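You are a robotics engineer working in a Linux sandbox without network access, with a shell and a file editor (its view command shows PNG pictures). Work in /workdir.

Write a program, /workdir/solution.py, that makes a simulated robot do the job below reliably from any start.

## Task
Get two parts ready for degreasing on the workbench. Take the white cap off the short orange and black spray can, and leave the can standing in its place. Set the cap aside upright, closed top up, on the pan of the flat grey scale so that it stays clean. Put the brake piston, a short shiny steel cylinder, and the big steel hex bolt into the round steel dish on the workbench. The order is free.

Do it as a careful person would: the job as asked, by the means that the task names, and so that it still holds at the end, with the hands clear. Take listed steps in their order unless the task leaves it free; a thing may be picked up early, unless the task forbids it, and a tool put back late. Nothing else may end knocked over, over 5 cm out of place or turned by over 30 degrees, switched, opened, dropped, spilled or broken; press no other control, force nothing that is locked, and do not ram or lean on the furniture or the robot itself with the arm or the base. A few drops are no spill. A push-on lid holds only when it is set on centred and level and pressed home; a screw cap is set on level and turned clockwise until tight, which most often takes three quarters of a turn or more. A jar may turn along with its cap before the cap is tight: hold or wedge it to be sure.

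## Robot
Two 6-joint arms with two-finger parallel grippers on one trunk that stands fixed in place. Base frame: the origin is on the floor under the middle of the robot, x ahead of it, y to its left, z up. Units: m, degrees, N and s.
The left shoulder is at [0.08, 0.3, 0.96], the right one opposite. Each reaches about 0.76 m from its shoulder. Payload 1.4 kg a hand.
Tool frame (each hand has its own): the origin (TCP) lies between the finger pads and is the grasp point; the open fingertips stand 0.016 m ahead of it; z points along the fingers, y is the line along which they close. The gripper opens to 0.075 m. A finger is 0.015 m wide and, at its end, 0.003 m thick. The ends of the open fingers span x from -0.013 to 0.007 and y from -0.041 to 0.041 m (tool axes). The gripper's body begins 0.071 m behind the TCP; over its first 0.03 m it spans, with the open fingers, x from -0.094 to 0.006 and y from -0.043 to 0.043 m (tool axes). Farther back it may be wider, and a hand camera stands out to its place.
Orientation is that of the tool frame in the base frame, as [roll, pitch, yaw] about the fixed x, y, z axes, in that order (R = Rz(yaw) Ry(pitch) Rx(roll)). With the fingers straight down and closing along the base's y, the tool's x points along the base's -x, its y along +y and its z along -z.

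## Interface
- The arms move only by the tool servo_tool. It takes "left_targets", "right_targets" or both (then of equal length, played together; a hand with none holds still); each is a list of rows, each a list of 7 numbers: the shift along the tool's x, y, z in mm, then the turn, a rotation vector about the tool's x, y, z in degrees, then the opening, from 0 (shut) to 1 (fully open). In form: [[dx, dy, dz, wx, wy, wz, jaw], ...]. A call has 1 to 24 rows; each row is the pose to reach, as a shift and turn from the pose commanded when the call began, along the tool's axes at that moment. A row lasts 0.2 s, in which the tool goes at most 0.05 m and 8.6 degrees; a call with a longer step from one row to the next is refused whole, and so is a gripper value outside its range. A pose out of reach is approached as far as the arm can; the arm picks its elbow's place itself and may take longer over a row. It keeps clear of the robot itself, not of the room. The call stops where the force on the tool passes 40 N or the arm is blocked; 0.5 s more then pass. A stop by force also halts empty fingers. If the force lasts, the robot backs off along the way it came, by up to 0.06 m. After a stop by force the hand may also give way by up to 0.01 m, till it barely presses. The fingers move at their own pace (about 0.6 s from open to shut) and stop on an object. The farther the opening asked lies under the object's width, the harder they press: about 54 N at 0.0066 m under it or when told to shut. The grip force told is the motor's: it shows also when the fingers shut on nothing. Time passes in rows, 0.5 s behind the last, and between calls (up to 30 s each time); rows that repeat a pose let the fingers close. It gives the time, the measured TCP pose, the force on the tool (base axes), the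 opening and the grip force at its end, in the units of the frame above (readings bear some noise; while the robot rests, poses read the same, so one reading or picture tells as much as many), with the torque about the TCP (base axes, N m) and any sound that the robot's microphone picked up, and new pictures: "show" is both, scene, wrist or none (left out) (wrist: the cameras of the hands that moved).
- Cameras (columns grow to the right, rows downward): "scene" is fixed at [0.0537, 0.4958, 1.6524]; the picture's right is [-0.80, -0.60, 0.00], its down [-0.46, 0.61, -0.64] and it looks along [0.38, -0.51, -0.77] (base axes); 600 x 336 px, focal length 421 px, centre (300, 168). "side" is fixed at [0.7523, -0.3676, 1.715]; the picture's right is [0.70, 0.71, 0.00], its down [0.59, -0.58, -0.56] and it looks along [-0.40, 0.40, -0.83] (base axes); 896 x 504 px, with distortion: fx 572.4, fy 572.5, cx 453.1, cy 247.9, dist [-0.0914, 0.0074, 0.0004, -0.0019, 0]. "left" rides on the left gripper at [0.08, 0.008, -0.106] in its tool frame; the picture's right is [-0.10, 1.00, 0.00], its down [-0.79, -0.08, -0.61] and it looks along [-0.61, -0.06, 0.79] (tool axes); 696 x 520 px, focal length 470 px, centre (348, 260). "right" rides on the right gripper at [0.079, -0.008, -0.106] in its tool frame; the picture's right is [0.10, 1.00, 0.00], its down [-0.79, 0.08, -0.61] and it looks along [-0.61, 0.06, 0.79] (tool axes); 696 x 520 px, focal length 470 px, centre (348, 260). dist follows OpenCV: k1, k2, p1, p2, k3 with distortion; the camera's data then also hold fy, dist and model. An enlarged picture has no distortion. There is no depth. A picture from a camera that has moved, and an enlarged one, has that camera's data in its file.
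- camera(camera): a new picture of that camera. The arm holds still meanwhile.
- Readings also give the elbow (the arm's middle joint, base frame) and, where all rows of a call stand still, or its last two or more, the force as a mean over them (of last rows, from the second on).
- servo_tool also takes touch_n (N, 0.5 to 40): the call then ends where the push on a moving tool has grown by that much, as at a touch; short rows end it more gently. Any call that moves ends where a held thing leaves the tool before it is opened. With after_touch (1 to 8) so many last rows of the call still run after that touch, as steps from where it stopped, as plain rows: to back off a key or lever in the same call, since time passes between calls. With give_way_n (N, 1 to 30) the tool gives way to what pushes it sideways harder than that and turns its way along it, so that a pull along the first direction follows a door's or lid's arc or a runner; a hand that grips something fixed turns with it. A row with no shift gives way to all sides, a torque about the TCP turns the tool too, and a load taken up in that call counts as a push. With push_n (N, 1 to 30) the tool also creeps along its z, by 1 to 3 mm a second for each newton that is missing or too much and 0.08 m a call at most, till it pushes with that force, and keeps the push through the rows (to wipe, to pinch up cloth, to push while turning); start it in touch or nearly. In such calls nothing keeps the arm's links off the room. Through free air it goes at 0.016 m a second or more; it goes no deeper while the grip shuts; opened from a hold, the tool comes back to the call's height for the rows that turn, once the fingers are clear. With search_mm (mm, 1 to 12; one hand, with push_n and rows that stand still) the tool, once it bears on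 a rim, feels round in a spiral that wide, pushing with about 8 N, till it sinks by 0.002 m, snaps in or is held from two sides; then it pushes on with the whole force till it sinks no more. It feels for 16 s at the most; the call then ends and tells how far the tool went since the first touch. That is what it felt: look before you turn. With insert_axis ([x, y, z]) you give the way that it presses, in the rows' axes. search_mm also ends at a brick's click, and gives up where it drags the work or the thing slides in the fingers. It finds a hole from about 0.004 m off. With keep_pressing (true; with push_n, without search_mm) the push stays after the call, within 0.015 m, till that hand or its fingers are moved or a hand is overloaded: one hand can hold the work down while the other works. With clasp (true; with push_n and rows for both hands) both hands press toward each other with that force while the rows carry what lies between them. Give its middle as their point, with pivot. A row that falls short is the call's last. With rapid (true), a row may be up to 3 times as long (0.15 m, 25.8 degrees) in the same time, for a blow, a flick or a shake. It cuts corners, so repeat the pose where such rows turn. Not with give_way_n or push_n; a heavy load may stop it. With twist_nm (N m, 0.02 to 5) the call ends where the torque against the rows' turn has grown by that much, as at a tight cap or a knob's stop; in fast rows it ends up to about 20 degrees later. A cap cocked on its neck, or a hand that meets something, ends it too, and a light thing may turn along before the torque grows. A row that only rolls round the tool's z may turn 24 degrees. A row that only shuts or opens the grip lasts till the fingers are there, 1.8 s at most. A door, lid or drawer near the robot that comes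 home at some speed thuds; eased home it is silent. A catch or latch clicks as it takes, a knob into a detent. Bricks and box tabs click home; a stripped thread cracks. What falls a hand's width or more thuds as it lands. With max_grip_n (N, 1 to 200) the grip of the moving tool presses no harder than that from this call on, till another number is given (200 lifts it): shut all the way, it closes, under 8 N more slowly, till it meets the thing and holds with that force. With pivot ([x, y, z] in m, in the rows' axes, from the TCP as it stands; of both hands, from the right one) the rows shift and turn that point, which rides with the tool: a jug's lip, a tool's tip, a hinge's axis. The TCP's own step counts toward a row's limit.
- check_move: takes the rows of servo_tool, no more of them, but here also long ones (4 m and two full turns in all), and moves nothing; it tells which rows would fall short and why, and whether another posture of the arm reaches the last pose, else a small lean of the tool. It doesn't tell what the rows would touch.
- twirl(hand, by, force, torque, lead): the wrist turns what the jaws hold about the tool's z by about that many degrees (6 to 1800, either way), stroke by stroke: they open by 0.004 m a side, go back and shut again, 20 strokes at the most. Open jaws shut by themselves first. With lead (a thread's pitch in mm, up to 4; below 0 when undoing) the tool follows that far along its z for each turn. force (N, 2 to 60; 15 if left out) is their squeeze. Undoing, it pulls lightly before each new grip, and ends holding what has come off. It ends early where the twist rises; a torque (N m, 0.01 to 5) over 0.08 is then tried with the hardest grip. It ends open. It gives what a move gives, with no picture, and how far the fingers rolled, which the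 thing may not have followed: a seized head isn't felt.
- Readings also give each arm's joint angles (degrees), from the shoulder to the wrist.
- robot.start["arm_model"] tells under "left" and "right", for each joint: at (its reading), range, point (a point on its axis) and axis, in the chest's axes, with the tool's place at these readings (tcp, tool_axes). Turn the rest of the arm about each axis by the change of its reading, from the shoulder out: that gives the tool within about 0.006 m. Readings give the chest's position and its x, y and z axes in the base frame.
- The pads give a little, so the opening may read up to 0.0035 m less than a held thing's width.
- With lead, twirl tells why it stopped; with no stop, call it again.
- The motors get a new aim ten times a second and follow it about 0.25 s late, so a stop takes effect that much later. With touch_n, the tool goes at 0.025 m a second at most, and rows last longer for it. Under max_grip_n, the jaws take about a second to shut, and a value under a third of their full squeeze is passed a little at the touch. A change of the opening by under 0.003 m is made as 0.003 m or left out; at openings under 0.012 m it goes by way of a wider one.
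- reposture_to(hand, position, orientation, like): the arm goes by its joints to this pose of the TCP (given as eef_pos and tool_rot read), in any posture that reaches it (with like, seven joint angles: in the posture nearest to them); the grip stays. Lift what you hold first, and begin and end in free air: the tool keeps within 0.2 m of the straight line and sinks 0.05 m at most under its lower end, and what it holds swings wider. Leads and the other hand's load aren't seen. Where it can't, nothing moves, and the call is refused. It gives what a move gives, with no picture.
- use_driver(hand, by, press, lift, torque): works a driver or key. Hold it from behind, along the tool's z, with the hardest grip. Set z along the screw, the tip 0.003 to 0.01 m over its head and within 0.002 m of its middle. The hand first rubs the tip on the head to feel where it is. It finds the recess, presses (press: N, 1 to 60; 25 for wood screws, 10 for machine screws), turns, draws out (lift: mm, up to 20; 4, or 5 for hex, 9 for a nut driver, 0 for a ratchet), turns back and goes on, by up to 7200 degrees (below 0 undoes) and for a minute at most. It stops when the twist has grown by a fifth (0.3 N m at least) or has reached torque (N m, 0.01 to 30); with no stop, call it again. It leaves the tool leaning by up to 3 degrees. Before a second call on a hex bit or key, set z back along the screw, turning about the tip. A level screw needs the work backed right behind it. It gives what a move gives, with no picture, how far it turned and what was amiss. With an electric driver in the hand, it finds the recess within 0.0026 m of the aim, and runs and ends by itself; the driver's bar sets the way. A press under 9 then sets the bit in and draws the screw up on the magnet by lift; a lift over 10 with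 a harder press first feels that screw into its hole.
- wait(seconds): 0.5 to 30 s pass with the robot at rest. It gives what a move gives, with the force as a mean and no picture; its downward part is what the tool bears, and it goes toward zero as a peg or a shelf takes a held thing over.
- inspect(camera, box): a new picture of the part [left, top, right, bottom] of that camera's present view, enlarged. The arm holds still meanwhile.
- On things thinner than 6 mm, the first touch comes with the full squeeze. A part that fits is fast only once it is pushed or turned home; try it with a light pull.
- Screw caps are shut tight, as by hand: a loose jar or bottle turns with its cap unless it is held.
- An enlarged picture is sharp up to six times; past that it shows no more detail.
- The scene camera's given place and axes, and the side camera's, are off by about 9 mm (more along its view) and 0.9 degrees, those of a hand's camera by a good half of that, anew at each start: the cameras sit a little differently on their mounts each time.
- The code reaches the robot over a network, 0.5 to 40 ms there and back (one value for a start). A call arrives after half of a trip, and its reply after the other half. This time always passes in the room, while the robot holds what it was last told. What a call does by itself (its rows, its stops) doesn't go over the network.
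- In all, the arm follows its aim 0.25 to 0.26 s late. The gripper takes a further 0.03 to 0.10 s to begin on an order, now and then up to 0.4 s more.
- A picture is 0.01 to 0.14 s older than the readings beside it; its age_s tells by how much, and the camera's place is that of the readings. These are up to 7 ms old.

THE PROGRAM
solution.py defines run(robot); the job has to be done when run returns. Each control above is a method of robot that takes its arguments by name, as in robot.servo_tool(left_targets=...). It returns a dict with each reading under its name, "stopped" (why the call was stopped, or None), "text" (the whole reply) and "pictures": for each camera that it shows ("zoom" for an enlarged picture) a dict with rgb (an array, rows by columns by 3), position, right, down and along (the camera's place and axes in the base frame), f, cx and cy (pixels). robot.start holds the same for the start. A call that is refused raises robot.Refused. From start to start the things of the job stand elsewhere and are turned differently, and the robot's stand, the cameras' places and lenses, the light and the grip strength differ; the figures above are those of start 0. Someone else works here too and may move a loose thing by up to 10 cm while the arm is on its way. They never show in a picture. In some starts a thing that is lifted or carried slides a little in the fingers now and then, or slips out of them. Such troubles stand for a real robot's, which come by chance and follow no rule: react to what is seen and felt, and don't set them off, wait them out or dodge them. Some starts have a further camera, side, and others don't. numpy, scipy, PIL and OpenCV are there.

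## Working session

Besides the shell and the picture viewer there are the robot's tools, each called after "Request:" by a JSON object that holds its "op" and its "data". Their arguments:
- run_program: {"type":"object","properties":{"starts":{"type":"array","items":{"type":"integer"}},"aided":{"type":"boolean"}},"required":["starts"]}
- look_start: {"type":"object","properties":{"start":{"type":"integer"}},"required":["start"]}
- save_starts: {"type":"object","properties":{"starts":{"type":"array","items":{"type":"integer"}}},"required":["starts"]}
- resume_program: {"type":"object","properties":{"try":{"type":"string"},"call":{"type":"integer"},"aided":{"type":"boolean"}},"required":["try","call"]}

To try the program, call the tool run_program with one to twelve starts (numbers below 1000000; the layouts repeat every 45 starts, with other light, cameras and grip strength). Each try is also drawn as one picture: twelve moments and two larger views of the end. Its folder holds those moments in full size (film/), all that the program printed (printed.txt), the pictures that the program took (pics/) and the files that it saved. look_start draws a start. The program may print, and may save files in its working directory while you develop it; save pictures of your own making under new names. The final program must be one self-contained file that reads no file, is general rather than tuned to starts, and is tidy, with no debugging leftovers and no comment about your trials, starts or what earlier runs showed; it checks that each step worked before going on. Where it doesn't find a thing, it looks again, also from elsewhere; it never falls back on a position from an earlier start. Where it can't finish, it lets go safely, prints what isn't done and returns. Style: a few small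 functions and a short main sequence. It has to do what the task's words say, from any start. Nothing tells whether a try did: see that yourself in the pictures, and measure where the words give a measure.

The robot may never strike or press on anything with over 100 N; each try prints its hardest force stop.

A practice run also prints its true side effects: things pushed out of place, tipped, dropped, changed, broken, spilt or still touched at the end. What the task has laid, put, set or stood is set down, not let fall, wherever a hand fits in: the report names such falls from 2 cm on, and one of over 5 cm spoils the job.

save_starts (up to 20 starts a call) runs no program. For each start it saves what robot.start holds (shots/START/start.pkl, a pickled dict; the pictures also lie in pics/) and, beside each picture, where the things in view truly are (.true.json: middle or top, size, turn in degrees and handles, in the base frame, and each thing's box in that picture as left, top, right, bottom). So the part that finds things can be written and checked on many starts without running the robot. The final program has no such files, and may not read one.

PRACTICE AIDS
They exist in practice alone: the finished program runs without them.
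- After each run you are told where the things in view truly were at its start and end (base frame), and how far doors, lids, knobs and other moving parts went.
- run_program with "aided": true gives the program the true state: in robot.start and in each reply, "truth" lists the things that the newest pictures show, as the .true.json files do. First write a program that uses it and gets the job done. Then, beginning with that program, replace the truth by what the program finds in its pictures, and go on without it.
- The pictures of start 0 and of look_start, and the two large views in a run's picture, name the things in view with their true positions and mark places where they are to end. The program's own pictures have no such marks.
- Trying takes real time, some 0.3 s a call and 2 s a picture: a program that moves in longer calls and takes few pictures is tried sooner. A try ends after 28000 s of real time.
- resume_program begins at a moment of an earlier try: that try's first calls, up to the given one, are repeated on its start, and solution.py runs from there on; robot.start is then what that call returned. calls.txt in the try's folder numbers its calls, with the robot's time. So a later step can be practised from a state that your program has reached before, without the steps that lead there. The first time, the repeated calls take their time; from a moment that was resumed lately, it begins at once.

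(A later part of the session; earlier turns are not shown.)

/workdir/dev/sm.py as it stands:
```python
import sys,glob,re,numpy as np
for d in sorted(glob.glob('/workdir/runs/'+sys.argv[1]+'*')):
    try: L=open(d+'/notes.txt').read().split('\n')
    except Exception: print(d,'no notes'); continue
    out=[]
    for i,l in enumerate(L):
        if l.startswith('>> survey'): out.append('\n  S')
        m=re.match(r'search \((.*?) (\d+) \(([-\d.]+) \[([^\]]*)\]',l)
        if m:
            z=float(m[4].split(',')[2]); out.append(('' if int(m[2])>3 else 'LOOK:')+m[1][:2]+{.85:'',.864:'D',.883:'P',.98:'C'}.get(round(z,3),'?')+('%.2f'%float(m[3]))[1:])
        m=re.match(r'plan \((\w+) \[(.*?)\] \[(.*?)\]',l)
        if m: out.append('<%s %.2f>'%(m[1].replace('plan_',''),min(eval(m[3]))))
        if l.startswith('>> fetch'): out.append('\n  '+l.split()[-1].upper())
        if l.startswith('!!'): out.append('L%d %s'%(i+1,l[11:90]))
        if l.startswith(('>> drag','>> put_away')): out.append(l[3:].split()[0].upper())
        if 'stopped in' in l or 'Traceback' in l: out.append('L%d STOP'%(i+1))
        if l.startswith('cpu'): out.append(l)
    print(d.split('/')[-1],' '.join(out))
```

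View /workdir/runs/029_start17/film.png

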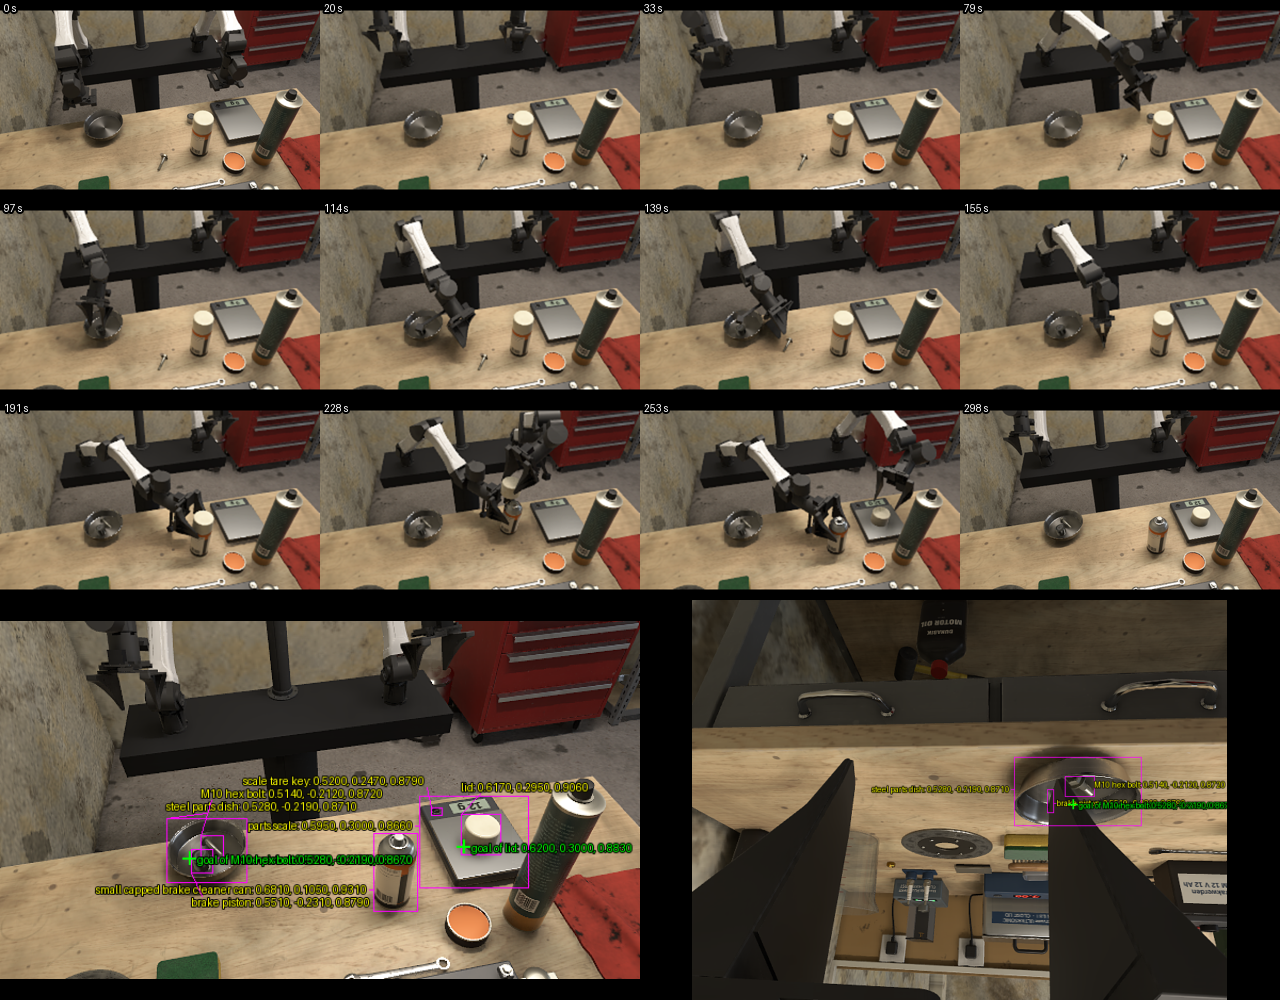

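Request:
{"op": "run_program", "data": {"starts": [9,13,14,15,16,18,19,21,22,24,25,26], "aided": true}}

```text
start 9: the program ran to its end; ended at 505 s after 239 calls; force stops 0; side effects: none; picture: runs/030_start9/film.png
truly, at the start (base frame, m): small capped brake cleaner can middle [0.466, 0.049, 0.931], turned 80.0 degrees; lid middle [0.466, 0.049, 1.003], turned 80.0 degrees; scale pan top [0.52, 0.3, 0.883], turned -90.0 degrees; brake piston middle [0.578, -0.106, 0.865], turned -11.0 degrees; steel parts dish middle [0.454, -0.228, 0.871], turned -89.0 degrees; M10 hex bolt middle [0.538, -0.048, 0.858], turned 17.0 degrees; scale tare key middle [0.42, 0.247, 0.879], slid to -0.0 (shut 0.0, open 0.002); parts scale middle [0.495, 0.3, 0.866], turned -90.0 degrees; sponge middle [0.68, -0.255, 0.866]; brake cleaner can middle [0.67, 0.315, 0.996], turned -90.0 degrees; copper paste tin middle [0.675, 0.21, 0.863], turned -90.0 degrees; left workbench drawer middle [0.675, 0.339, 0.724], slid to 0.0 (shut 0.0, open 0.685); brake disc middle [0.72, -0.42, 0.852], turned -90.0 degrees; middle workbench drawer middle [0.675, -0.1, 0.724], slid to 0.0 (shut 0.0, open 0.685)
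truly, at the end (base frame, m): small capped brake cleaner can middle [0.459, 0.052, 0.931], turned 82.0 degrees; lid middle [0.524, 0.297, 0.906], turned -169.0 degrees; scale pan top [0.52, 0.3, 0.883], turned -90.0 degrees; brake piston middle [0.468, -0.193, 0.879], turned 68.0 degrees; steel parts dish middle [0.454, -0.228, 0.871], turned -89.0 degrees; M10 hex bolt middle [0.448, -0.248, 0.872], turned -16.0 degrees; scale tare key middle [0.42, 0.247, 0.879], slid to -0.0 (shut 0.0, open 0.002); parts scale middle [0.495, 0.3, 0.866], turned -90.0 degrees; brake cleaner can middle [0.67, 0.315, 0.996], turned -90.0 degrees
truly, parts that move: scale tare key slides from 0 (shut) to 2 (open) mm: -0 at the start, -0 to -0 on the way, -0 at the end; left workbench drawer slides from 0 (shut) to 685 (open) mm: 0 at the start, 0 to 0 on the way, 0 at the end; middle workbench drawer slides from 0 (shut) to 685 (open) mm: 0 at the start, 0 to 0 on the way, 0 at the end; bench can spray button slides from 0 (shut) to 3 (open) mm: -0 at the start, -0 to -0 on the way, -0 at the end; right workbench drawer slides from 0 (shut) to 685 (open) mm: 0 at the start, 0 to 0 on the way, 0 at the end; bronze bush slides from 0 (shut) to 26 (open) mm: 0 at the start, 0 to 0 on the way, 0 at the end
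Starting over: the can is no longer in sight

start 13: the program ran to its end; ended at 412 s after 192 calls; force stops 0; side effects: none; picture: runs/030_start13/film.png
truly, at the start (base frame, m): small capped brake cleaner can middle [0.554, 0.058, 0.931], turned 80.0 degrees; lid middle [0.554, 0.058, 1.003], turned 80.0 degrees; scale pan top [0.52, 0.2, 0.883], turned -90.0 degrees; brake piston middle [0.482, -0.05, 0.865], turned -81.0 degrees; steel parts dish middle [0.441, -0.287, 0.871], turned -149.0 degrees; M10 hex bolt middle [0.635, -0.132, 0.858], turned -159.0 degrees; scale tare key middle [0.42, 0.147, 0.879], slid to -0.0 (shut 0.0, open 0.002); parts scale middle [0.495, 0.2, 0.866], turned -90.0 degrees; sponge middle [0.68, -0.355, 0.866]; brake cleaner can middle [0.67, 0.215, 0.996], turned -90.0 degrees; left workbench drawer middle [0.675, 0.239, 0.724], slid to 0.0 (shut 0.0, open 0.685); middle workbench drawer middle [0.675, -0.2, 0.724], slid to 0.0 (shut 0.0, open 0.685); copper paste tin middle [0.675, 0.11, 0.863], turned -90.0 degrees
truly, at the end (base frame, m): small capped brake cleaner can middle [0.549, 0.061, 0.931], turned 81.0 degrees; lid middle [0.522, 0.197, 0.906], turned 91.0 degrees; scale pan top [0.52, 0.2, 0.883], turned -90.0 degrees; brake piston middle [0.417, -0.3, 0.879], turned -103.0 degrees; steel parts dish middle [0.441, -0.287, 0.871], turned -149.0 degrees; M10 hex bolt middle [0.464, -0.282, 0.872], turned 121.0 degrees; scale tare key middle [0.42, 0.147, 0.879], slid to -0.0 (shut 0.0, open 0.002); parts scale middle [0.495, 0.2, 0.866], turned -90.0 degrees
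truly, parts that move: scale tare key slides from 0 (shut) to 2 (open) mm: -0 at the start, -0 to -0 on the way, -0 at the end; left workbench drawer slides from 0 (shut) to 685 (open) mm: 0 at the start, 0 to 0 on the way, 0 at the end; middle workbench drawer slides from 0 (shut) to 685 (open) mm: 0 at the start, 0 to 0 on the way, 0 at the end; bench can spray button slides from 0 (shut) to 3 (open) mm: -0 at the start, -0 to -0 on the way, -0 at the end; bronze bush slides from 0 (shut) to 26 (open) mm: 0 at the start, 0 to 0 on the way, 0 at the end

start 14: the program ran to its end; ended at 1128 s after 471 calls; force stops 0; side effects: none; picture: runs/030_start14/film.png
truly, at the start (base frame, m): small capped brake cleaner can middle [0.441, -0.065, 0.931], turned 22.0 degrees; lid middle [0.441, -0.065, 1.003], turned 22.0 degrees; scale pan top [0.47, 0.2, 0.883], turned -90.0 degrees; brake piston middle [0.408, 0.025, 0.865], turned -178.0 degrees; steel parts dish middle [0.424, -0.305, 0.871], turned 128.0 degrees; M10 hex bolt middle [0.631, -0.271, 0.858], turned -11.0 degrees; scale tare key middle [0.37, 0.147, 0.879], slid to -0.0 (shut 0.0, open 0.002); parts scale middle [0.445, 0.2, 0.866], turned -90.0 degrees; sponge middle [0.63, -0.355, 0.866]; wire brush middle [0.725, -0.26, 0.87], turned -90.0 degrees; brake cleaner can middle [0.62, 0.215, 0.996], turned -90.0 degrees; brake disc middle [0.67, -0.52, 0.852], turned -90.0 degrees; left workbench drawer middle [0.625, 0.239, 0.724], slid to 0.0 (shut 0.0, open 0.685); copper paste tin middle [0.625, 0.11, 0.863], turned -90.0 degrees; spanner middle [0.68, -0.03, 0.854], turned -90.0 degrees; float bowl middle [0.8, -0.328, 0.867], turned -80.0 degrees
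truly, at the end (base frame, m): small capped brake cleaner can middle [0.44, -0.063, 0.931], turned 23.0 degrees; lid middle [0.467, 0.199, 0.906], turned 62.0 degrees; scale pan top [0.47, 0.2, 0.883], turned -90.0 degrees; brake piston middle [0.453, -0.313, 0.879], turned -162.0 degrees; steel parts dish middle [0.424, -0.305, 0.871], turned 129.0 degrees; M10 hex bolt middle [0.631, -0.271, 0.858], turned -11.0 degrees; scale tare key middle [0.37, 0.147, 0.879], slid to -0.0 (shut 0.0, open 0.002); parts scale middle [0.445, 0.2, 0.866], turned -90.0 degrees; brake cleaner can middle [0.62, 0.215, 0.996], turned -90.0 degrees; bench can spray button middle [0.62, 0.215, 1.153], slid to -0.0 (shut 0.0, open 0.003); sponge middle [0.63, -0.355, 0.866]
truly, parts that move: scale tare key slides from 0 (shut) to 2 (open) mm: -0 at the start, -0 to -0 on the way, -0 at the end; left workbench drawer slides from 0 (shut) to 685 (open) mm: 0 at the start, 0 to 0 on the way, 0 at the end; bench can spray button slides from 0 (shut) to 3 (open) mm: -0 at the start, -0 to -0 on the way, -0 at the end; middle workbench drawer slides from 0 (shut) to 685 (open) mm: 0 at the start, 0 to 0 on the way, 0 at the end; bronze bush slides from 0 (shut) to 26 (open) mm: 0 at the start, 0 to 0 on the way, 0 at the end
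Starting over: the bolt is no longer in sight
Starting over: the bolt cannot be gripped where it lies
Starting over: the bolt cannot be gripped where it lies
Starting over: the bolt is no longer in sight
Starting over: the bolt is no longer in sight
Starting over: the bolt cannot be gripped where it lies
Starting over: the bolt is no longer in sight
Starting over: the bolt is no longer in sight
Not done: the bolt has not been put into the dish.

start 15: the program ran to its end; ended at 470 s after 243 calls; force stops 0; side effects: none; picture: runs/030_start15/film.png
truly, at the start (base frame, m): small capped brake cleaner can middle [0.554, 0.055, 0.931], turned -109.0 degrees; lid middle [0.554, 0.055, 1.003], turned -109.0 degrees; scale pan top [0.52, 0.3, 0.883], turned -90.0 degrees; brake piston middle [0.395, -0.011, 0.865], turned -69.0 degrees; steel parts dish middle [0.511, -0.255, 0.871], turned 165.0 degrees; M10 hex bolt middle [0.586, -0.027, 0.858], turned -147.0 degrees; scale tare key middle [0.42, 0.247, 0.879], slid to -0.0 (shut 0.0, open 0.002); parts scale middle [0.495, 0.3, 0.866], turned -90.0 degrees; sponge middle [0.68, -0.255, 0.866]; brake disc middle [0.72, -0.42, 0.852], turned -90.0 degrees; middle workbench drawer middle [0.675, -0.1, 0.724], slid to 0.0 (shut 0.0, open 0.685); brake cleaner can middle [0.67, 0.315, 0.996], turned -90.0 degrees; copper paste tin middle [0.675, 0.21, 0.863], turned -90.0 degrees; wire brush middle [0.775, -0.16, 0.87], turned -90.0 degrees; left workbench drawer middle [0.675, 0.339, 0.724], slid to 0.0 (shut 0.0, open 0.685); measuring jug middle [0.68, -0.62, 0.922], turned -90.0 degrees
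truly, at the end (base frame, m): small capped brake cleaner can middle [0.55, 0.057, 0.931], turned -106.0 degrees; lid middle [0.514, 0.296, 0.906], turned -87.0 degrees; scale pan top [0.52, 0.3, 0.883], turned -90.0 degrees; brake piston middle [0.482, -0.265, 0.879], turned -95.0 degrees; steel parts dish middle [0.511, -0.255, 0.871], turned 165.0 degrees; M10 hex bolt middle [0.528, -0.251, 0.872], turned 119.0 degrees; scale tare key middle [0.42, 0.247, 0.879], slid to -0.0 (shut 0.0, open 0.002); parts scale middle [0.495, 0.3, 0.866], turned -90.0 degrees
truly, parts that move: scale tare key slides from 0 (shut) to 2 (open) mm: -0 at the start, -0 to -0 on the way, -0 at the end; middle workbench drawer slides from 0 (shut) to 685 (open) mm: 0 at the start, 0 to 0 on the way, 0 at the end; left workbench drawer slides from 0 (shut) to 685 (open) mm: 0 at the start, 0 to 0 on the way, 0 at the end; bench can spray button slides from 0 (shut) to 3 (open) mm: -0 at the start, -0 to -0 on the way, -0 at the end; right workbench drawer slides from 0 (shut) to 685 (open) mm: 0 at the start, 0 to 0 on the way, 0 at the end; bronze bush slides from 0 (shut) to 26 (open) mm: 0 at the start, 0 to 0 on the way, 0 at the end
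Starting over: the right hand was stopped: stopped in row 5 (right hand): the he

start 16: the program ran to its end; ended at 252 s after 182 calls; force stops 0; side effects: none; picture: runs/030_start16/film.png
truly, at the start (base frame, m): small capped brake cleaner can middle [0.586, 0.044, 0.931], turned -133.0 degrees; lid middle [0.586, 0.044, 1.003], turned -133.0 degrees; scale pan top [0.47, 0.25, 0.883], turned -90.0 degrees; brake piston middle [0.528, -0.075, 0.865], turned 171.0 degrees; steel parts dish middle [0.494, -0.232, 0.871], turned -7.0 degrees; M10 hex bolt middle [0.6, -0.043, 0.858], turned -146.0 degrees; scale tare key middle [0.37, 0.197, 0.879], slid to -0.0 (shut 0.0, open 0.002); parts scale middle [0.445, 0.25, 0.866], turned -90.0 degrees; sponge middle [0.63, -0.305, 0.866]; brake cleaner can middle [0.62, 0.265, 0.996], turned -90.0 degrees; copper paste tin middle [0.625, 0.16, 0.863], turned -90.0 degrees; left workbench drawer middle [0.625, 0.289, 0.724], slid to 0.0 (shut 0.0, open 0.685); middle workbench drawer middle [0.625, -0.15, 0.724], slid to 0.0 (shut 0.0, open 0.685); brake disc middle [0.67, -0.47, 0.852], turned -90.0 degrees; bench can spray button middle [0.62, 0.265, 1.153], slid to -0.0 (shut 0.0, open 0.003); red workshop rag middle [0.7, 0.454, 0.855], its own corners [[0.57, 0.579, 0.853], [0.572, 0.332, 0.855], [0.829, 0.333, 0.853], [0.83, 0.58, 0.854]], 97% lying open
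truly, at the end (base frame, m): small capped brake cleaner can middle [0.582, 0.044, 0.931], turned -133.0 degrees; lid middle [0.474, 0.237, 0.906], turned -131.0 degrees; scale pan top [0.47, 0.25, 0.883], turned -90.0 degrees; brake piston middle [0.463, -0.236, 0.879], turned -178.0 degrees; steel parts dish middle [0.494, -0.232, 0.871], turned -7.0 degrees; M10 hex bolt middle [0.513, -0.222, 0.872], turned 117.0 degrees; scale tare key middle [0.37, 0.197, 0.879], slid to -0.0 (shut 0.0, open 0.002); parts scale middle [0.445, 0.25, 0.866], turned -90.0 degrees; brake cleaner can middle [0.62, 0.265, 0.996], turned -90.0 degrees; bench can spray button middle [0.62, 0.265, 1.153], slid to -0.0 (shut 0.0, open 0.003); sponge middle [0.63, -0.305, 0.866]
truly, parts that move: scale tare key slides from 0 (shut) to 2 (open) mm: -0 at the start, -0 to -0 on the way, -0 at the end; left workbench drawer slides from 0 (shut) to 685 (open) mm: 0 at the start, 0 to 0 on the way, 0 at the end; middle workbench drawer slides from 0 (shut) to 685 (open) mm: 0 at the start, 0 to 0 on the way, 0 at the end; bench can spray button slides from 0 (shut) to 3 (open) mm: -0 at the start, -0 to -0 on the way, -0 at the end

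start 18: the program did not end by itself; ended at 36 s after 37 calls; force stops 0; side effects: none; picture: runs/030_start18/film.png
truly, at the start (base frame, m): small capped brake cleaner can middle [0.471, 0.056, 0.931], turned 67.0 degrees; lid middle [0.471, 0.056, 1.003], turned 67.0 degrees; scale pan top [0.52, 0.3, 0.883], turned -90.0 degrees; brake piston middle [0.418, -0.056, 0.865], turned -100.0 degrees; steel parts dish middle [0.45, -0.241, 0.871], turned -39.0 degrees; M10 hex bolt middle [0.594, -0.09, 0.858], turned 165.0 degrees; scale tare key middle [0.42, 0.247, 0.879], slid to -0.0 (shut 0.0, open 0.002); parts scale middle [0.495, 0.3, 0.866], turned -90.0 degrees; sponge middle [0.68, -0.255, 0.866]; brake cleaner can middle [0.67, 0.315, 0.996], turned -90.0 degrees; copper paste tin middle [0.675, 0.21, 0.863], turned -90.0 degrees; left workbench drawer middle [0.675, 0.339, 0.724], slid to 0.0 (shut 0.0, open 0.685); brake disc middle [0.72, -0.42, 0.852], turned -90.0 degrees; middle workbench drawer middle [0.675, -0.1, 0.724], slid to 0.0 (shut 0.0, open 0.685)
truly, at the end (base frame, m): small capped brake cleaner can middle [0.471, 0.056, 0.931], turned 67.0 degrees; lid middle [0.471, 0.056, 1.003], turned 67.0 degrees; scale pan top [0.52, 0.3, 0.883], turned -90.0 degrees; brake piston middle [0.418, -0.056, 0.865], turned -100.0 degrees; steel parts dish middle [0.45, -0.241, 0.871], turned -39.0 degrees; M10 hex bolt middle [0.594, -0.09, 0.858], turned 165.0 degrees; scale tare key middle [0.42, 0.247, 0.879], slid to -0.0 (shut 0.0, open 0.002); parts scale middle [0.495, 0.3, 0.866], turned -90.0 degrees
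truly, parts that move: scale tare key slides from 0 (shut) to 2 (open) mm: -0 at the start, -0 to -0 on the way, -0 at the end; left workbench drawer slides from 0 (shut) to 685 (open) mm: 0 at the start, 0 to 0 on the way, 0 at the end; middle workbench drawer slides from 0 (shut) to 685 (open) mm: 0 at the start, 0 to 0 on the way, 0 at the end; bench can spray button slides from 0 (shut) to 3 (open) mm: -0 at the start, -0 to -0 on the way, -0 at the end

start 19: the program ran to its end; ended at 957 s after 449 calls; force stops 0; side effects: none; picture: runs/030_start19/film.png
truly, at the start (base frame, m): small capped brake cleaner can middle [0.553, 0.008, 0.931], turned -38.0 degrees; lid middle [0.553, 0.008, 1.003], turned -38.0 degrees; scale pan top [0.47, 0.2, 0.883], turned -90.0 degrees; brake piston middle [0.426, 0.028, 0.865], turned -75.0 degrees; steel parts dish middle [0.415, -0.235, 0.871], turned 163.0 degrees; M10 hex bolt middle [0.57, -0.101, 0.858], turned 109.0 degrees; scale tare key middle [0.37, 0.147, 0.879], slid to -0.0 (shut 0.0, open 0.002); parts scale middle [0.445, 0.2, 0.866], turned -90.0 degrees; sponge middle [0.63, -0.355, 0.866]; wire brush middle [0.725, -0.26, 0.87], turned -90.0 degrees; brake cleaner can middle [0.62, 0.215, 0.996], turned -90.0 degrees; brake disc middle [0.67, -0.52, 0.852], turned -90.0 degrees; left workbench drawer middle [0.625, 0.239, 0.724], slid to 0.0 (shut 0.0, open 0.685); copper paste tin middle [0.625, 0.11, 0.863], turned -90.0 degrees; spanner middle [0.68, -0.03, 0.854], turned -90.0 degrees; float bowl middle [0.8, -0.328, 0.867], turned -80.0 degrees
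truly, at the end (base frame, m): small capped brake cleaner can middle [0.554, 0.011, 0.931], turned -38.0 degrees; lid middle [0.467, 0.2, 0.906], turned -27.0 degrees; scale pan top [0.47, 0.2, 0.883], turned -90.0 degrees; brake piston middle [0.471, 0.087, 0.865], turned -82.0 degrees; steel parts dish middle [0.415, -0.235, 0.871], turned 163.0 degrees; M10 hex bolt middle [0.41, -0.231, 0.872], turned -20.0 degrees; scale tare key middle [0.37, 0.147, 0.879], slid to -0.0 (shut 0.0, open 0.002); parts scale middle [0.445, 0.2, 0.866], turned -90.0 degrees; brake cleaner can middle [0.62, 0.215, 0.996], turned -90.0 degrees; bench can spray button middle [0.62, 0.215, 1.153], slid to -0.0 (shut 0.0, open 0.003); sponge middle [0.63, -0.355, 0.866]
truly, parts that move: scale tare key slides from 0 (shut) to 2 (open) mm: -0 at the start, -0 to -0 on the way, -0 at the end; left workbench drawer slides from 0 (shut) to 685 (open) mm: 0 at the start, 0 to 0 on the way, 0 at the end; bench can spray button slides from 0 (shut) to 3 (open) mm: -0 at the start, -0 to -0 on the way, -0 at the end; middle workbench drawer slides from 0 (shut) to 685 (open) mm: 0 at the start, 0 to 0 on the way, 0 at the end; bronze bush slides from 0 (shut) to 26 (open) mm: 0 at the start, 0 to 0 on the way, 0 at the end
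Starting over: the piston is no longer in sight
Starting over: the piston cannot be gripped where it lies
Starting over: the piston cannot be gripped where it lies
Starting over: the piston cannot be gripped where it lies
Starting over: the piston is no longer in sight
Starting over: the piston is no longer in sight
Starting over: the piston is no longer in sight
Starting over: the piston is no longer in sight
Not done: the piston has not been put into the dish.

start 21: the program did not end by itself; ended at 38 s after 37 calls; force stops 0; side effects: none; picture: runs/030_start21/film.png
truly, at the start (base frame, m): small capped brake cleaner can middle [0.499, 0.047, 0.931], turned 86.0 degrees; lid middle [0.499, 0.047, 1.003], turned 86.0 degrees; scale pan top [0.47, 0.3, 0.883], turned -90.0 degrees; brake piston middle [0.4, -0.096, 0.865], turned 138.0 degrees; steel parts dish middle [0.412, -0.231, 0.871], turned 79.0 degrees; M10 hex bolt middle [0.611, -0.089, 0.858], turned -13.0 degrees; scale tare key middle [0.37, 0.247, 0.879], slid to -0.0 (shut 0.0, open 0.002); parts scale middle [0.445, 0.3, 0.866], turned -90.0 degrees; sponge middle [0.63, -0.255, 0.866]; brake disc middle [0.67, -0.42, 0.852], turned -90.0 degrees; brake cleaner can middle [0.62, 0.315, 0.996], turned -90.0 degrees; copper paste tin middle [0.625, 0.21, 0.863], turned -90.0 degrees; wire brush middle [0.725, -0.16, 0.87], turned -90.0 degrees; middle workbench drawer middle [0.625, -0.1, 0.724], slid to 0.0 (shut 0.0, open 0.685); left workbench drawer middle [0.625, 0.339, 0.724], slid to 0.0 (shut 0.0, open 0.685); measuring jug middle [0.63, -0.62, 0.922], turned -90.0 degrees
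truly, at the end (base frame, m): small capped brake cleaner can middle [0.499, 0.047, 0.931], turned 86.0 degrees; lid middle [0.499, 0.047, 1.003], turned 86.0 degrees; scale pan top [0.47, 0.3, 0.883], turned -90.0 degrees; brake piston middle [0.4, -0.096, 0.865], turned 138.0 degrees; steel parts dish middle [0.412, -0.231, 0.871], turned 79.0 degrees; M10 hex bolt middle [0.611, -0.089, 0.858], turned -13.0 degrees; scale tare key middle [0.37, 0.247, 0.879], slid to -0.0 (shut 0.0, open 0.002); parts scale middle [0.445, 0.3, 0.866], turned -90.0 degrees; brake cleaner can middle [0.62, 0.315, 0.996], turned -90.0 degrees; bench can spray button middle [0.62, 0.315, 1.153], slid to -0.0 (shut 0.0, open 0.003)
truly, parts that move: scale tare key slides from 0 (shut) to 2 (open) mm: -0 at the start, -0 to -0 on the way, -0 at the end; middle workbench drawer slides from 0 (shut) to 685 (open) mm: 0 at the start, 0 to 0 on the way, 0 at the end; left workbench drawer slides from 0 (shut) to 685 (open) mm: 0 at the start, 0 to 0 on the way, 0 at the end; bench can spray button slides from 0 (shut) to 3 (open) mm: -0 at the start, -0 to -0 on the way, -0 at the end

start 22: the program ran to its end; ended at 507 s after 243 calls; force stops 0; side effects: none; picture: runs/030_start22/film.png
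truly, at the start (base frame, m): small capped brake cleaner can middle [0.598, 0.056, 0.931], turned 21.0 degrees; lid middle [0.598, 0.056, 1.003], turned 21.0 degrees; scale pan top [0.52, 0.25, 0.883], turned -90.0 degrees; brake piston middle [0.482, 0.035, 0.865], turned 69.0 degrees; steel parts dish middle [0.469, -0.194, 0.871], turned -75.0 degrees; M10 hex bolt middle [0.636, -0.224, 0.858], turned 171.0 degrees; scale tare key middle [0.42, 0.197, 0.879], slid to -0.0 (shut 0.0, open 0.002); parts scale middle [0.495, 0.25, 0.866], turned -90.0 degrees; sponge middle [0.68, -0.305, 0.866]; brake cleaner can middle [0.67, 0.265, 0.996], turned -90.0 degrees; copper paste tin middle [0.675, 0.16, 0.863], turned -90.0 degrees; left workbench drawer middle [0.675, 0.289, 0.724], slid to 0.0 (shut 0.0, open 0.685); middle workbench drawer middle [0.675, -0.15, 0.724], slid to 0.0 (shut 0.0, open 0.685); brake disc middle [0.72, -0.47, 0.852], turned -90.0 degrees
truly, at the end (base frame, m): small capped brake cleaner can middle [0.595, 0.059, 0.931], turned 22.0 degrees; lid middle [0.518, 0.255, 0.906], turned 37.0 degrees; scale pan top [0.52, 0.25, 0.883], turned -90.0 degrees; brake piston middle [0.483, -0.158, 0.879], turned 119.0 degrees; steel parts dish middle [0.469, -0.194, 0.871], turned -75.0 degrees; M10 hex bolt middle [0.468, -0.21, 0.872], turned 157.0 degrees; scale tare key middle [0.42, 0.197, 0.879], slid to -0.0 (shut 0.0, open 0.002); parts scale middle [0.495, 0.25, 0.866], turned -90.0 degrees
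truly, parts that move: scale tare key slides from 0 (shut) to 2 (open) mm: -0 at the start, -0 to -0 on the way, -0 at the end; left workbench drawer slides from 0 (shut) to 685 (open) mm: 0 at the start, 0 to 0 on the way, 0 at the end; middle workbench drawer slides from 0 (shut) to 685 (open) mm: 0 at the start, 0 to 0 on the way, 0 at the end; bench can spray button slides from 0 (shut) to 3 (open) mm: -0 at the start, -0 to -0 on the way, -0 at the end; bath timer dial turns from 0 (shut) to 90 (open) degrees: 0 at the start, 0 to 0 on the way, 0 at the end; bronze bush slides from 0 (shut) to 26 (open) mm: 0 at the start, 0 to 0 on the way, 0 at the end
Starting over: the fingers shut beside the bolt

start 24: the program ran to its end; ended at 404 s after 192 calls; force stops 0; side effects: none; picture: runs/030_start24/film.png
truly, at the start (base frame, m): small capped brake cleaner can middle [0.574, -0.023, 0.931], turned -173.0 degrees; lid middle [0.574, -0.023, 1.003], turned -173.0 degrees; scale pan top [0.47, 0.3, 0.883], turned -90.0 degrees; brake piston middle [0.365, -0.048, 0.865], turned 78.0 degrees; steel parts dish middle [0.377, -0.229, 0.871], turned 163.0 degrees; M10 hex bolt middle [0.642, -0.144, 0.858], turned 27.0 degrees; scale tare key middle [0.37, 0.247, 0.879], slid to -0.0 (shut 0.0, open 0.002); parts scale middle [0.445, 0.3, 0.866], turned -90.0 degrees; sponge middle [0.63, -0.255, 0.866]; brake disc middle [0.67, -0.42, 0.852], turned -90.0 degrees; brake cleaner can middle [0.62, 0.315, 0.996], turned -90.0 degrees; copper paste tin middle [0.625, 0.21, 0.863], turned -90.0 degrees; wire brush middle [0.725, -0.16, 0.87], turned -90.0 degrees; left workbench drawer middle [0.625, 0.339, 0.724], slid to 0.0 (shut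 0.0, open 0.685); measuring jug middle [0.63, -0.62, 0.922], turned -90.0 degrees; bench can spray button middle [0.62, 0.315, 1.153], slid to -0.0 (shut 0.0, open 0.003)
truly, at the end (base frame, m): small capped brake cleaner can middle [0.571, -0.022, 0.931], turned -173.0 degrees; lid middle [0.471, 0.297, 0.906], turned -154.0 degrees; scale pan top [0.47, 0.3, 0.883], turned -90.0 degrees; brake piston middle [0.348, -0.217, 0.879], turned 20.0 degrees; steel parts dish middle [0.377, -0.229, 0.871], turned 163.0 degrees; M10 hex bolt middle [0.397, -0.237, 0.872], turned 66.0 degrees; scale tare key middle [0.37, 0.247, 0.879], slid to -0.0 (shut 0.0, open 0.002); parts scale middle [0.445, 0.3, 0.866], turned -90.0 degrees; brake cleaner can middle [0.62, 0.315, 0.996], turned -90.0 degrees; bench can spray button middle [0.62, 0.315, 1.153], slid to -0.0 (shut 0.0, open 0.003); sponge middle [0.63, -0.255, 0.866]
truly, parts that move: scale tare key slides from 0 (shut) to 2 (open) mm: -0 at the start, -0 to -0 on the way, -0 at the end; left workbench drawer slides from 0 (shut) to 685 (open) mm: 0 at the start, 0 to 0 on the way, 0 at the end; bench can spray button slides from 0 (shut) to 3 (open) mm: -0 at the start, -0 to -0 on the way, -0 at the end; middle workbench drawer slides from 0 (shut) to 685 (open) mm: 0 at the start, 0 to 0 on the way, 0 at the end; bath timer dial turns from 0 (shut) to 90 (open) degrees: 0 at the start, 0 to 0 on the way, 0 at the end; right workbench drawer slides from 0 (shut) to 685 (open) mm: 0 at the start, 0 to 0 on the way, 0 at the end

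start 25: the program did not end by itself; ended at 36 s after 37 calls; force stops 0; side effects: none; picture: runs/030_start25/film.png
truly, at the start (base frame, m): small capped brake cleaner can middle [0.54, 0.056, 0.931], turned -109.0 degrees; lid middle [0.54, 0.056, 1.003], turned -109.0 degrees; scale pan top [0.47, 0.25, 0.883], turned -90.0 degrees; brake piston middle [0.357, 0.046, 0.865], turned -124.0 degrees; steel parts dish middle [0.457, -0.29, 0.871], turned -152.0 degrees; M10 hex bolt middle [0.5, -0.111, 0.858], turned 59.0 degrees; scale tare key middle [0.37, 0.197, 0.879], slid to -0.0 (shut 0.0, open 0.002); parts scale middle [0.445, 0.25, 0.866], turned -90.0 degrees; sponge middle [0.63, -0.305, 0.866]; brake cleaner can middle [0.62, 0.265, 0.996], turned -90.0 degrees; copper paste tin middle [0.625, 0.16, 0.863], turned -90.0 degrees; left workbench drawer middle [0.625, 0.289, 0.724], slid to 0.0 (shut 0.0, open 0.685); middle workbench drawer middle [0.625, -0.15, 0.724], slid to 0.0 (shut 0.0, open 0.685); brake disc middle [0.67, -0.47, 0.852], turned -90.0 degrees; bench can spray button middle [0.62, 0.265, 1.153], slid to -0.0 (shut 0.0, open 0.003); wire brush middle [0.725, -0.21, 0.87], turned -90.0 degrees
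truly, at the end (base frame, m): small capped brake cleaner can middle [0.54, 0.056, 0.931], turned -109.0 degrees; lid middle [0.54, 0.056, 1.003], turned -109.0 degrees; scale pan top [0.47, 0.25, 0.883], turned -90.0 degrees; brake piston middle [0.357, 0.046, 0.865], turned -124.0 degrees; steel parts dish middle [0.457, -0.29, 0.871], turned -152.0 degrees; M10 hex bolt middle [0.5, -0.111, 0.858], turned 59.0 degrees; scale tare key middle [0.37, 0.197, 0.879], slid to -0.0 (shut 0.0, open 0.002); parts scale middle [0.445, 0.25, 0.866], turned -90.0 degrees; brake cleaner can middle [0.62, 0.265, 0.996], turned -90.0 degrees; bench can spray button middle [0.62, 0.265, 1.153], slid to -0.0 (shut 0.0, open 0.003); sponge middle [0.63, -0.305, 0.866]
truly, parts that move: scale tare key slides from 0 (shut) to 2 (open) mm: -0 at the start, -0 to -0 on the way, -0 at the end; left workbench drawer slides from 0 (shut) to 685 (open) mm: 0 at the start, 0 to 0 on the way, 0 at the end; middle workbench drawer slides from 0 (shut) to 685 (open) mm: 0 at the start, 0 to 0 on the way, 0 at the end; bench can spray button slides from 0 (shut) to 3 (open) mm: -0 at the start, -0 to -0 on the way, -0 at the end

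start 26: the program ran to its end; ended at 358 s after 179 calls; force stops 0; side effects: none; picture: runs/030_start26/film.png
truly, at the start (base frame, m): small capped brake cleaner can middle [0.437, 0.041, 0.931], turned -153.0 degrees; lid middle [0.437, 0.041, 1.003], turned -153.0 degrees; scale pan top [0.52, 0.25, 0.883], turned -90.0 degrees; brake piston middle [0.588, -0.027, 0.865], turned 62.0 degrees; steel parts dish middle [0.421, -0.279, 0.871], turned 2.0 degrees; M10 hex bolt middle [0.679, -0.134, 0.858], turned -21.0 degrees; parts scale middle [0.495, 0.25, 0.866], turned -90.0 degrees; sponge middle [0.68, -0.305, 0.866]; brake cleaner can middle [0.67, 0.265, 0.996], turned -90.0 degrees; copper paste tin middle [0.675, 0.16, 0.863], turned -90.0 degrees; left workbench drawer middle [0.675, 0.289, 0.724], slid to 0.0 (shut 0.0, open 0.685); middle workbench drawer middle [0.675, -0.15, 0.724], slid to 0.0 (shut 0.0, open 0.685); brake disc middle [0.72, -0.47, 0.852], turned -90.0 degrees
truly, at the end (base frame, m): small capped brake cleaner can middle [0.433, 0.042, 0.931], turned -153.0 degrees; lid middle [0.52, 0.245, 0.906], turned -134.0 degrees; scale pan top [0.52, 0.25, 0.883], turned -90.0 degrees; brake piston middle [0.438, -0.255, 0.879], turned 93.0 degrees; steel parts dish middle [0.421, -0.279, 0.871], turned 2.0 degrees; M10 hex bolt middle [0.416, -0.29, 0.872], turned -2.0 degrees; scale tare key middle [0.42, 0.197, 0.879], slid to -0.0 (shut 0.0, open 0.002); parts scale middle [0.495, 0.25, 0.866], turned -90.0 degrees
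truly, parts that move: left workbench drawer slides from 0 (shut) to 685 (open) mm: 0 at the start, 0 to 0 on the way, 0 at the end; middle workbench drawer slides from 0 (shut) to 685 (open) mm: 0 at the start, 0 to 0 on the way, 0 at the end; bench can spray button slides from 0 (shut) to 3 (open) mm: -0 at the start, -0 to -0 on the way, -0 at the end; scale tare key slides from 0 (shut) to 2 (open) mm: -0 at the start, -0 to -0 on the way, -0 at the end; right workbench drawer slides from 0 (shut) to 685 (open) mm: 0 at the start, 0 to 0 on the way, 0 at the end; bath timer dial turns from 0 (shut) to 90 (open) degrees: 0 at the start, 0 to 0 on the way, 0 at the end; bronze bush slides from 0 (shut) to 26 (open) mm: 0 at the start, 0 to 0 on the way, 0 at the end
```

```bash
cd /workdir/dev; python sm.py 030; ls ../runs/030_start18; cat ../runs/030_start18/printed.txt; tail -3 ../runs/030_start18/calls.txt; free -m; cat /sys/fs/cgroup/memory.max /sys/fs/cgroup/memory.events /sys/fs/cgroup/memory.peak 2>/dev/null; dmesg 2>/dev/null | tail -5
```

```text
030_start13 
  S ca.61 ta.60 sc.77 di.84 caC.65 piD.50 pi.77 boD.21 bo.53 
  PISTON <pick 0.91> <deliver 1.08> <deliver 1.02> 
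  BOLT <pick 0.84> <deliver 0.92> 
  CAP <pull 0.83> <deliver 1.00> 
  S ca.66 ta.65 sc.69 di.82 caC.20 caP.80 piD.86 boD.53 cpu 105.2288 calls 192
030_start14 
  S ca.64 ta.62 sc.78 di.82 caC.70 piD.41 pi.81 boD.20 bo.33 
  PISTON <pick 0.76> <deliver 1.03> 
  BOLT <pick 0.03> <drag 0.35> DRAG LOOK:bo.26 L102 in drag the bolt is no longer in sight 
  S ca.67 ta.67 sc.75 di.82 caC.69 piD.84 boD.25 bo.38 
  BOLT <pick -0.04> <drag 0.68> DRAG LOOK:bo.29 <pick -0.92> <drag -1.23> L163 in fetch the bolt cannot be gripped where it lies 
  S ca.70 ta.67 sc.78 di.83 caC.69 piD.83 boD.26 bo.32 
  CAP <pull 0.79> <deliver 1.00> 
  BOLT <pick -4.84> <drag -3.50> L300 in fetch the bolt cannot be gripped where it lies 
  S ca.69 ta.63 sc.68 di.83 caC.23 caP.83 piD.87 boD.24 bo.35 
  BOLT <pick -0.08> <drag 0.69> DRAG LOOK:bo.21 L355 in drag the bolt is no longer in sight 
  S ca.70 ta.64 sc.68 di.83 caC.24 caP.82 piD.87 boD.24 bo.35 
  BOLT <pick -0.05> <drag 0.66> DRAG LOOK:bo.24 L412 in drag the bolt is no longer in sight 
  S ca.71 ta.65 sc.67 di.83 caC.21 caP.82 piD.86 boD.25 bo.32 
  BOLT <pick -0.02> <drag 0.65> DRAG LOOK:bo.30 <pick -0.92> <drag -1.18> L475 in fetch the bolt cannot be gripped where it lies 
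  S ca.71 ta.66 sc.67 di.83 caC.22 caP.83 piD.84 boD.26 bo.33 
  BOLT <pick -0.06> <drag 0.50> DRAG LOOK:bo.22 L532 in drag the bolt is no longer in sight 
  S ca.72 ta.65 sc.66 di.83 caC.24 caP.82 piD.84 boD.24 bo.34 
  BOLT <pick -0.02> <drag 0.67> DRAG LOOK:bo.25 L589 in drag the bolt is no longer in sight 
  S ca.71 ta.66 sc.68 di.83 caC.24 caP.84 piD.85 boD.22 bo.34 cpu 854.5916 calls 471
030_start15 
  S ca.71 ta.39 sc.79 di.78 caC.76 piD.24 pi.75 boD.18 bo.49 
  PISTON <pick 0.92> L66 STOP L68 in fetch the right hand was stopped: stopped in row 5 (right hand): the held th L68 STOP 
  S ca.68 ta.41 sc.79 di.81 caC.74 piD.25 pi.74 boD.20 bo.54 
  PISTON <pick 0.93> LOOK:pi.75 <pick 0.89> <deliver 1.00> 
  BOLT <pick 0.63> <deliver 1.03> 
  CAP <pull 0.81> <deliver 1.00> 
  S ca.70 ta.33 sc.67 di.81 caC.25 caP.81 piD.86 boD.46 cpu 159.8903 calls 243
030_start16 
  S ca.63 ta.46 sc.65 di.80 caC.71 piD.29 pi.68 boD.20 bo.51 
  PISTON <pick 0.88> <deliver 1.02> 
  BOLT <pick 0.63> <deliver 0.98> 
  CAP <pull 0.60> <deliver 1.00> 
  S ca.62 ta.52 sc.57 di.82 caC.14 caP.73 piD.89 boD.43 cpu 119.6221 calls 182
/workdir/runs/030_start18 no notes
030_start19 
  S ca.57 ta.72 sc.74 di.81 caC.70 piD.41 pi.72 boD.25 bo.50 
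  PISTON <pick 0.91> LOOK:pi.35 L63 in fetch the piston is no longer in sight 
  S ca.58 ta.67 sc.75 di.79 caC.69 piD.45 pi.53 boD.21 bo.44 
  PISTON <pick -5.93> <drag -4.27> L110 in fetch the piston cannot be gripped where it lies 
  S ca.56 ta.64 sc.79 di.77 caC.72 piD.45 pi.55 boD.24 bo.40 
  BOLT <pick 0.60> <deliver 1.42> 
  CAP <pull 0.72> <deliver 0.98> 
  PISTON <pick -5.93> <drag -4.26> L292 in fetch the piston cannot be gripped where it lies 
  S ca.59 ta.65 sc.68 di.81 caC.26 caP.79 piD.34 pi.56 boD.42 
  PISTON <pick -5.98> <drag -4.34> L338 in fetch the piston cannot be gripped where it lies 
  S ca.57 ta.65 sc.66 di.78 caC.26 caP.78 piD.33 pi.55 boD.44 
  PISTON <pick 0.22> LOOK:pi.40 L387 in fetch the piston is no longer in sight 
  S ca.57 ta.62 sc.69 di.78 caC.27 caP.78 piD.33 pi.54 boD.41 
  PISTON <pick 0.25> LOOK:pi.26 L441 in fetch the piston is no longer in sight 
  S ca.57 ta.64 sc.66 di.79 caC.27 caP.80 piD.32 pi.56 boD.42 
  PISTON <pick 0.20> LOOK:pi.22 L494 in fetch the piston is no longer in sight 
  S ca.58 ta.63 sc.67 di.79 caC.27 caP.79 piD.32 pi.55 boD.45 
  PISTON <pick 0.20> LOOK:pi.22 L547 in fetch the piston is no longer in sight 
  S ca.60 ta.63 sc.68 di.77 caC.26 caP.79 piD.32 pi.58 boD.40 cpu 362.8055 calls 449
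/workdir/runs/030_start21 no notes
030_start22 
  S ca.67 ta.62 sc.80 di.86 caC.71 piD.29 pi.80 boD.21 bo.52 
  PISTON <pick 0.86> <deliver 1.01> 
  BOLT <pick 0.72> L107 in fetch the fingers shut beside the bolt 
  S ca.70 ta.58 sc.79 di.84 caC.71 piD.70 boD.27 bo.54 
  BOLT <pick 0.56> <deliver 1.02> 
  CAP <pull 0.65> <deliver 0.98> 
  S ca.69 ta.54 sc.73 di.85 caC.22 caP.80 piD.74 boD.53 cpu 141.7823 calls 243
030_start24 
  S ca.62 ta.66 sc.68 di.80 caC.61 piD.30 pi.74 boD.26 bo.39 
  PISTON <pick 0.96> LOOK:pi.64 <pick 0.94> <deliver 1.07> 
  BOLT <pick 0.83> <deliver 0.89> 
  CAP <pull 0.69> <deliver 0.99> 
  S ca.67 ta.66 sc.59 di.75 caC.24 caP.75 piD.89 boD.51 cpu 124.3205 calls 192
/workdir/runs/030_start25 no notes
030_start26 
  S ca.73 ta.58 sc.72 di.78 caC.61 piD.37 pi.66 boD.19 bo.38 
  PISTON <pick 0.81> <deliver 1.01> 
  BOLT <pick 0.72> <deliver 1.02> 
  CAP <pull 1.00> <deliver 1.00> 
  S ca.75 ta.55 sc.63 di.81 caC.31 caP.78 piD.94 boD.50 cpu 91.9647 calls 179
030_start9 
  S ca.69 ta.61 sc.80 di.81 caC.64 piD.26 pi.72 boD.21 bo.40 
  PISTON <pick 0.85> <deliver 1.04> 
  BOLT <pick 0.88> <deliver 1.01> 
  CAP <pull 1.00> LOOK:ca.20 L191 in deliver the can is no longer in sight PUT_AWAY <put_away 0.86> 
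  S ca.68 ta.58 sc.77 di.83 caC.27 caP.19 ca.72 piD.91 boD.43 
  CAP <pick 0.82> <deliver 0.99> 
  S ca.72 ta.54 sc.69 di.82 caC.26 caP.80 piD.93 boD.42 cpu 137.1159 calls 239
calls.txt
film
film.png
pics
printed.txt
solution.py
35 33.7 s servo_tool
36 33.8 s camera
37 36.1 s servo_tool
               total        used        free      shared  buff/cache   available
Mem:            3984         377        3035          13         802        3606
Swap:              0           0           0
```

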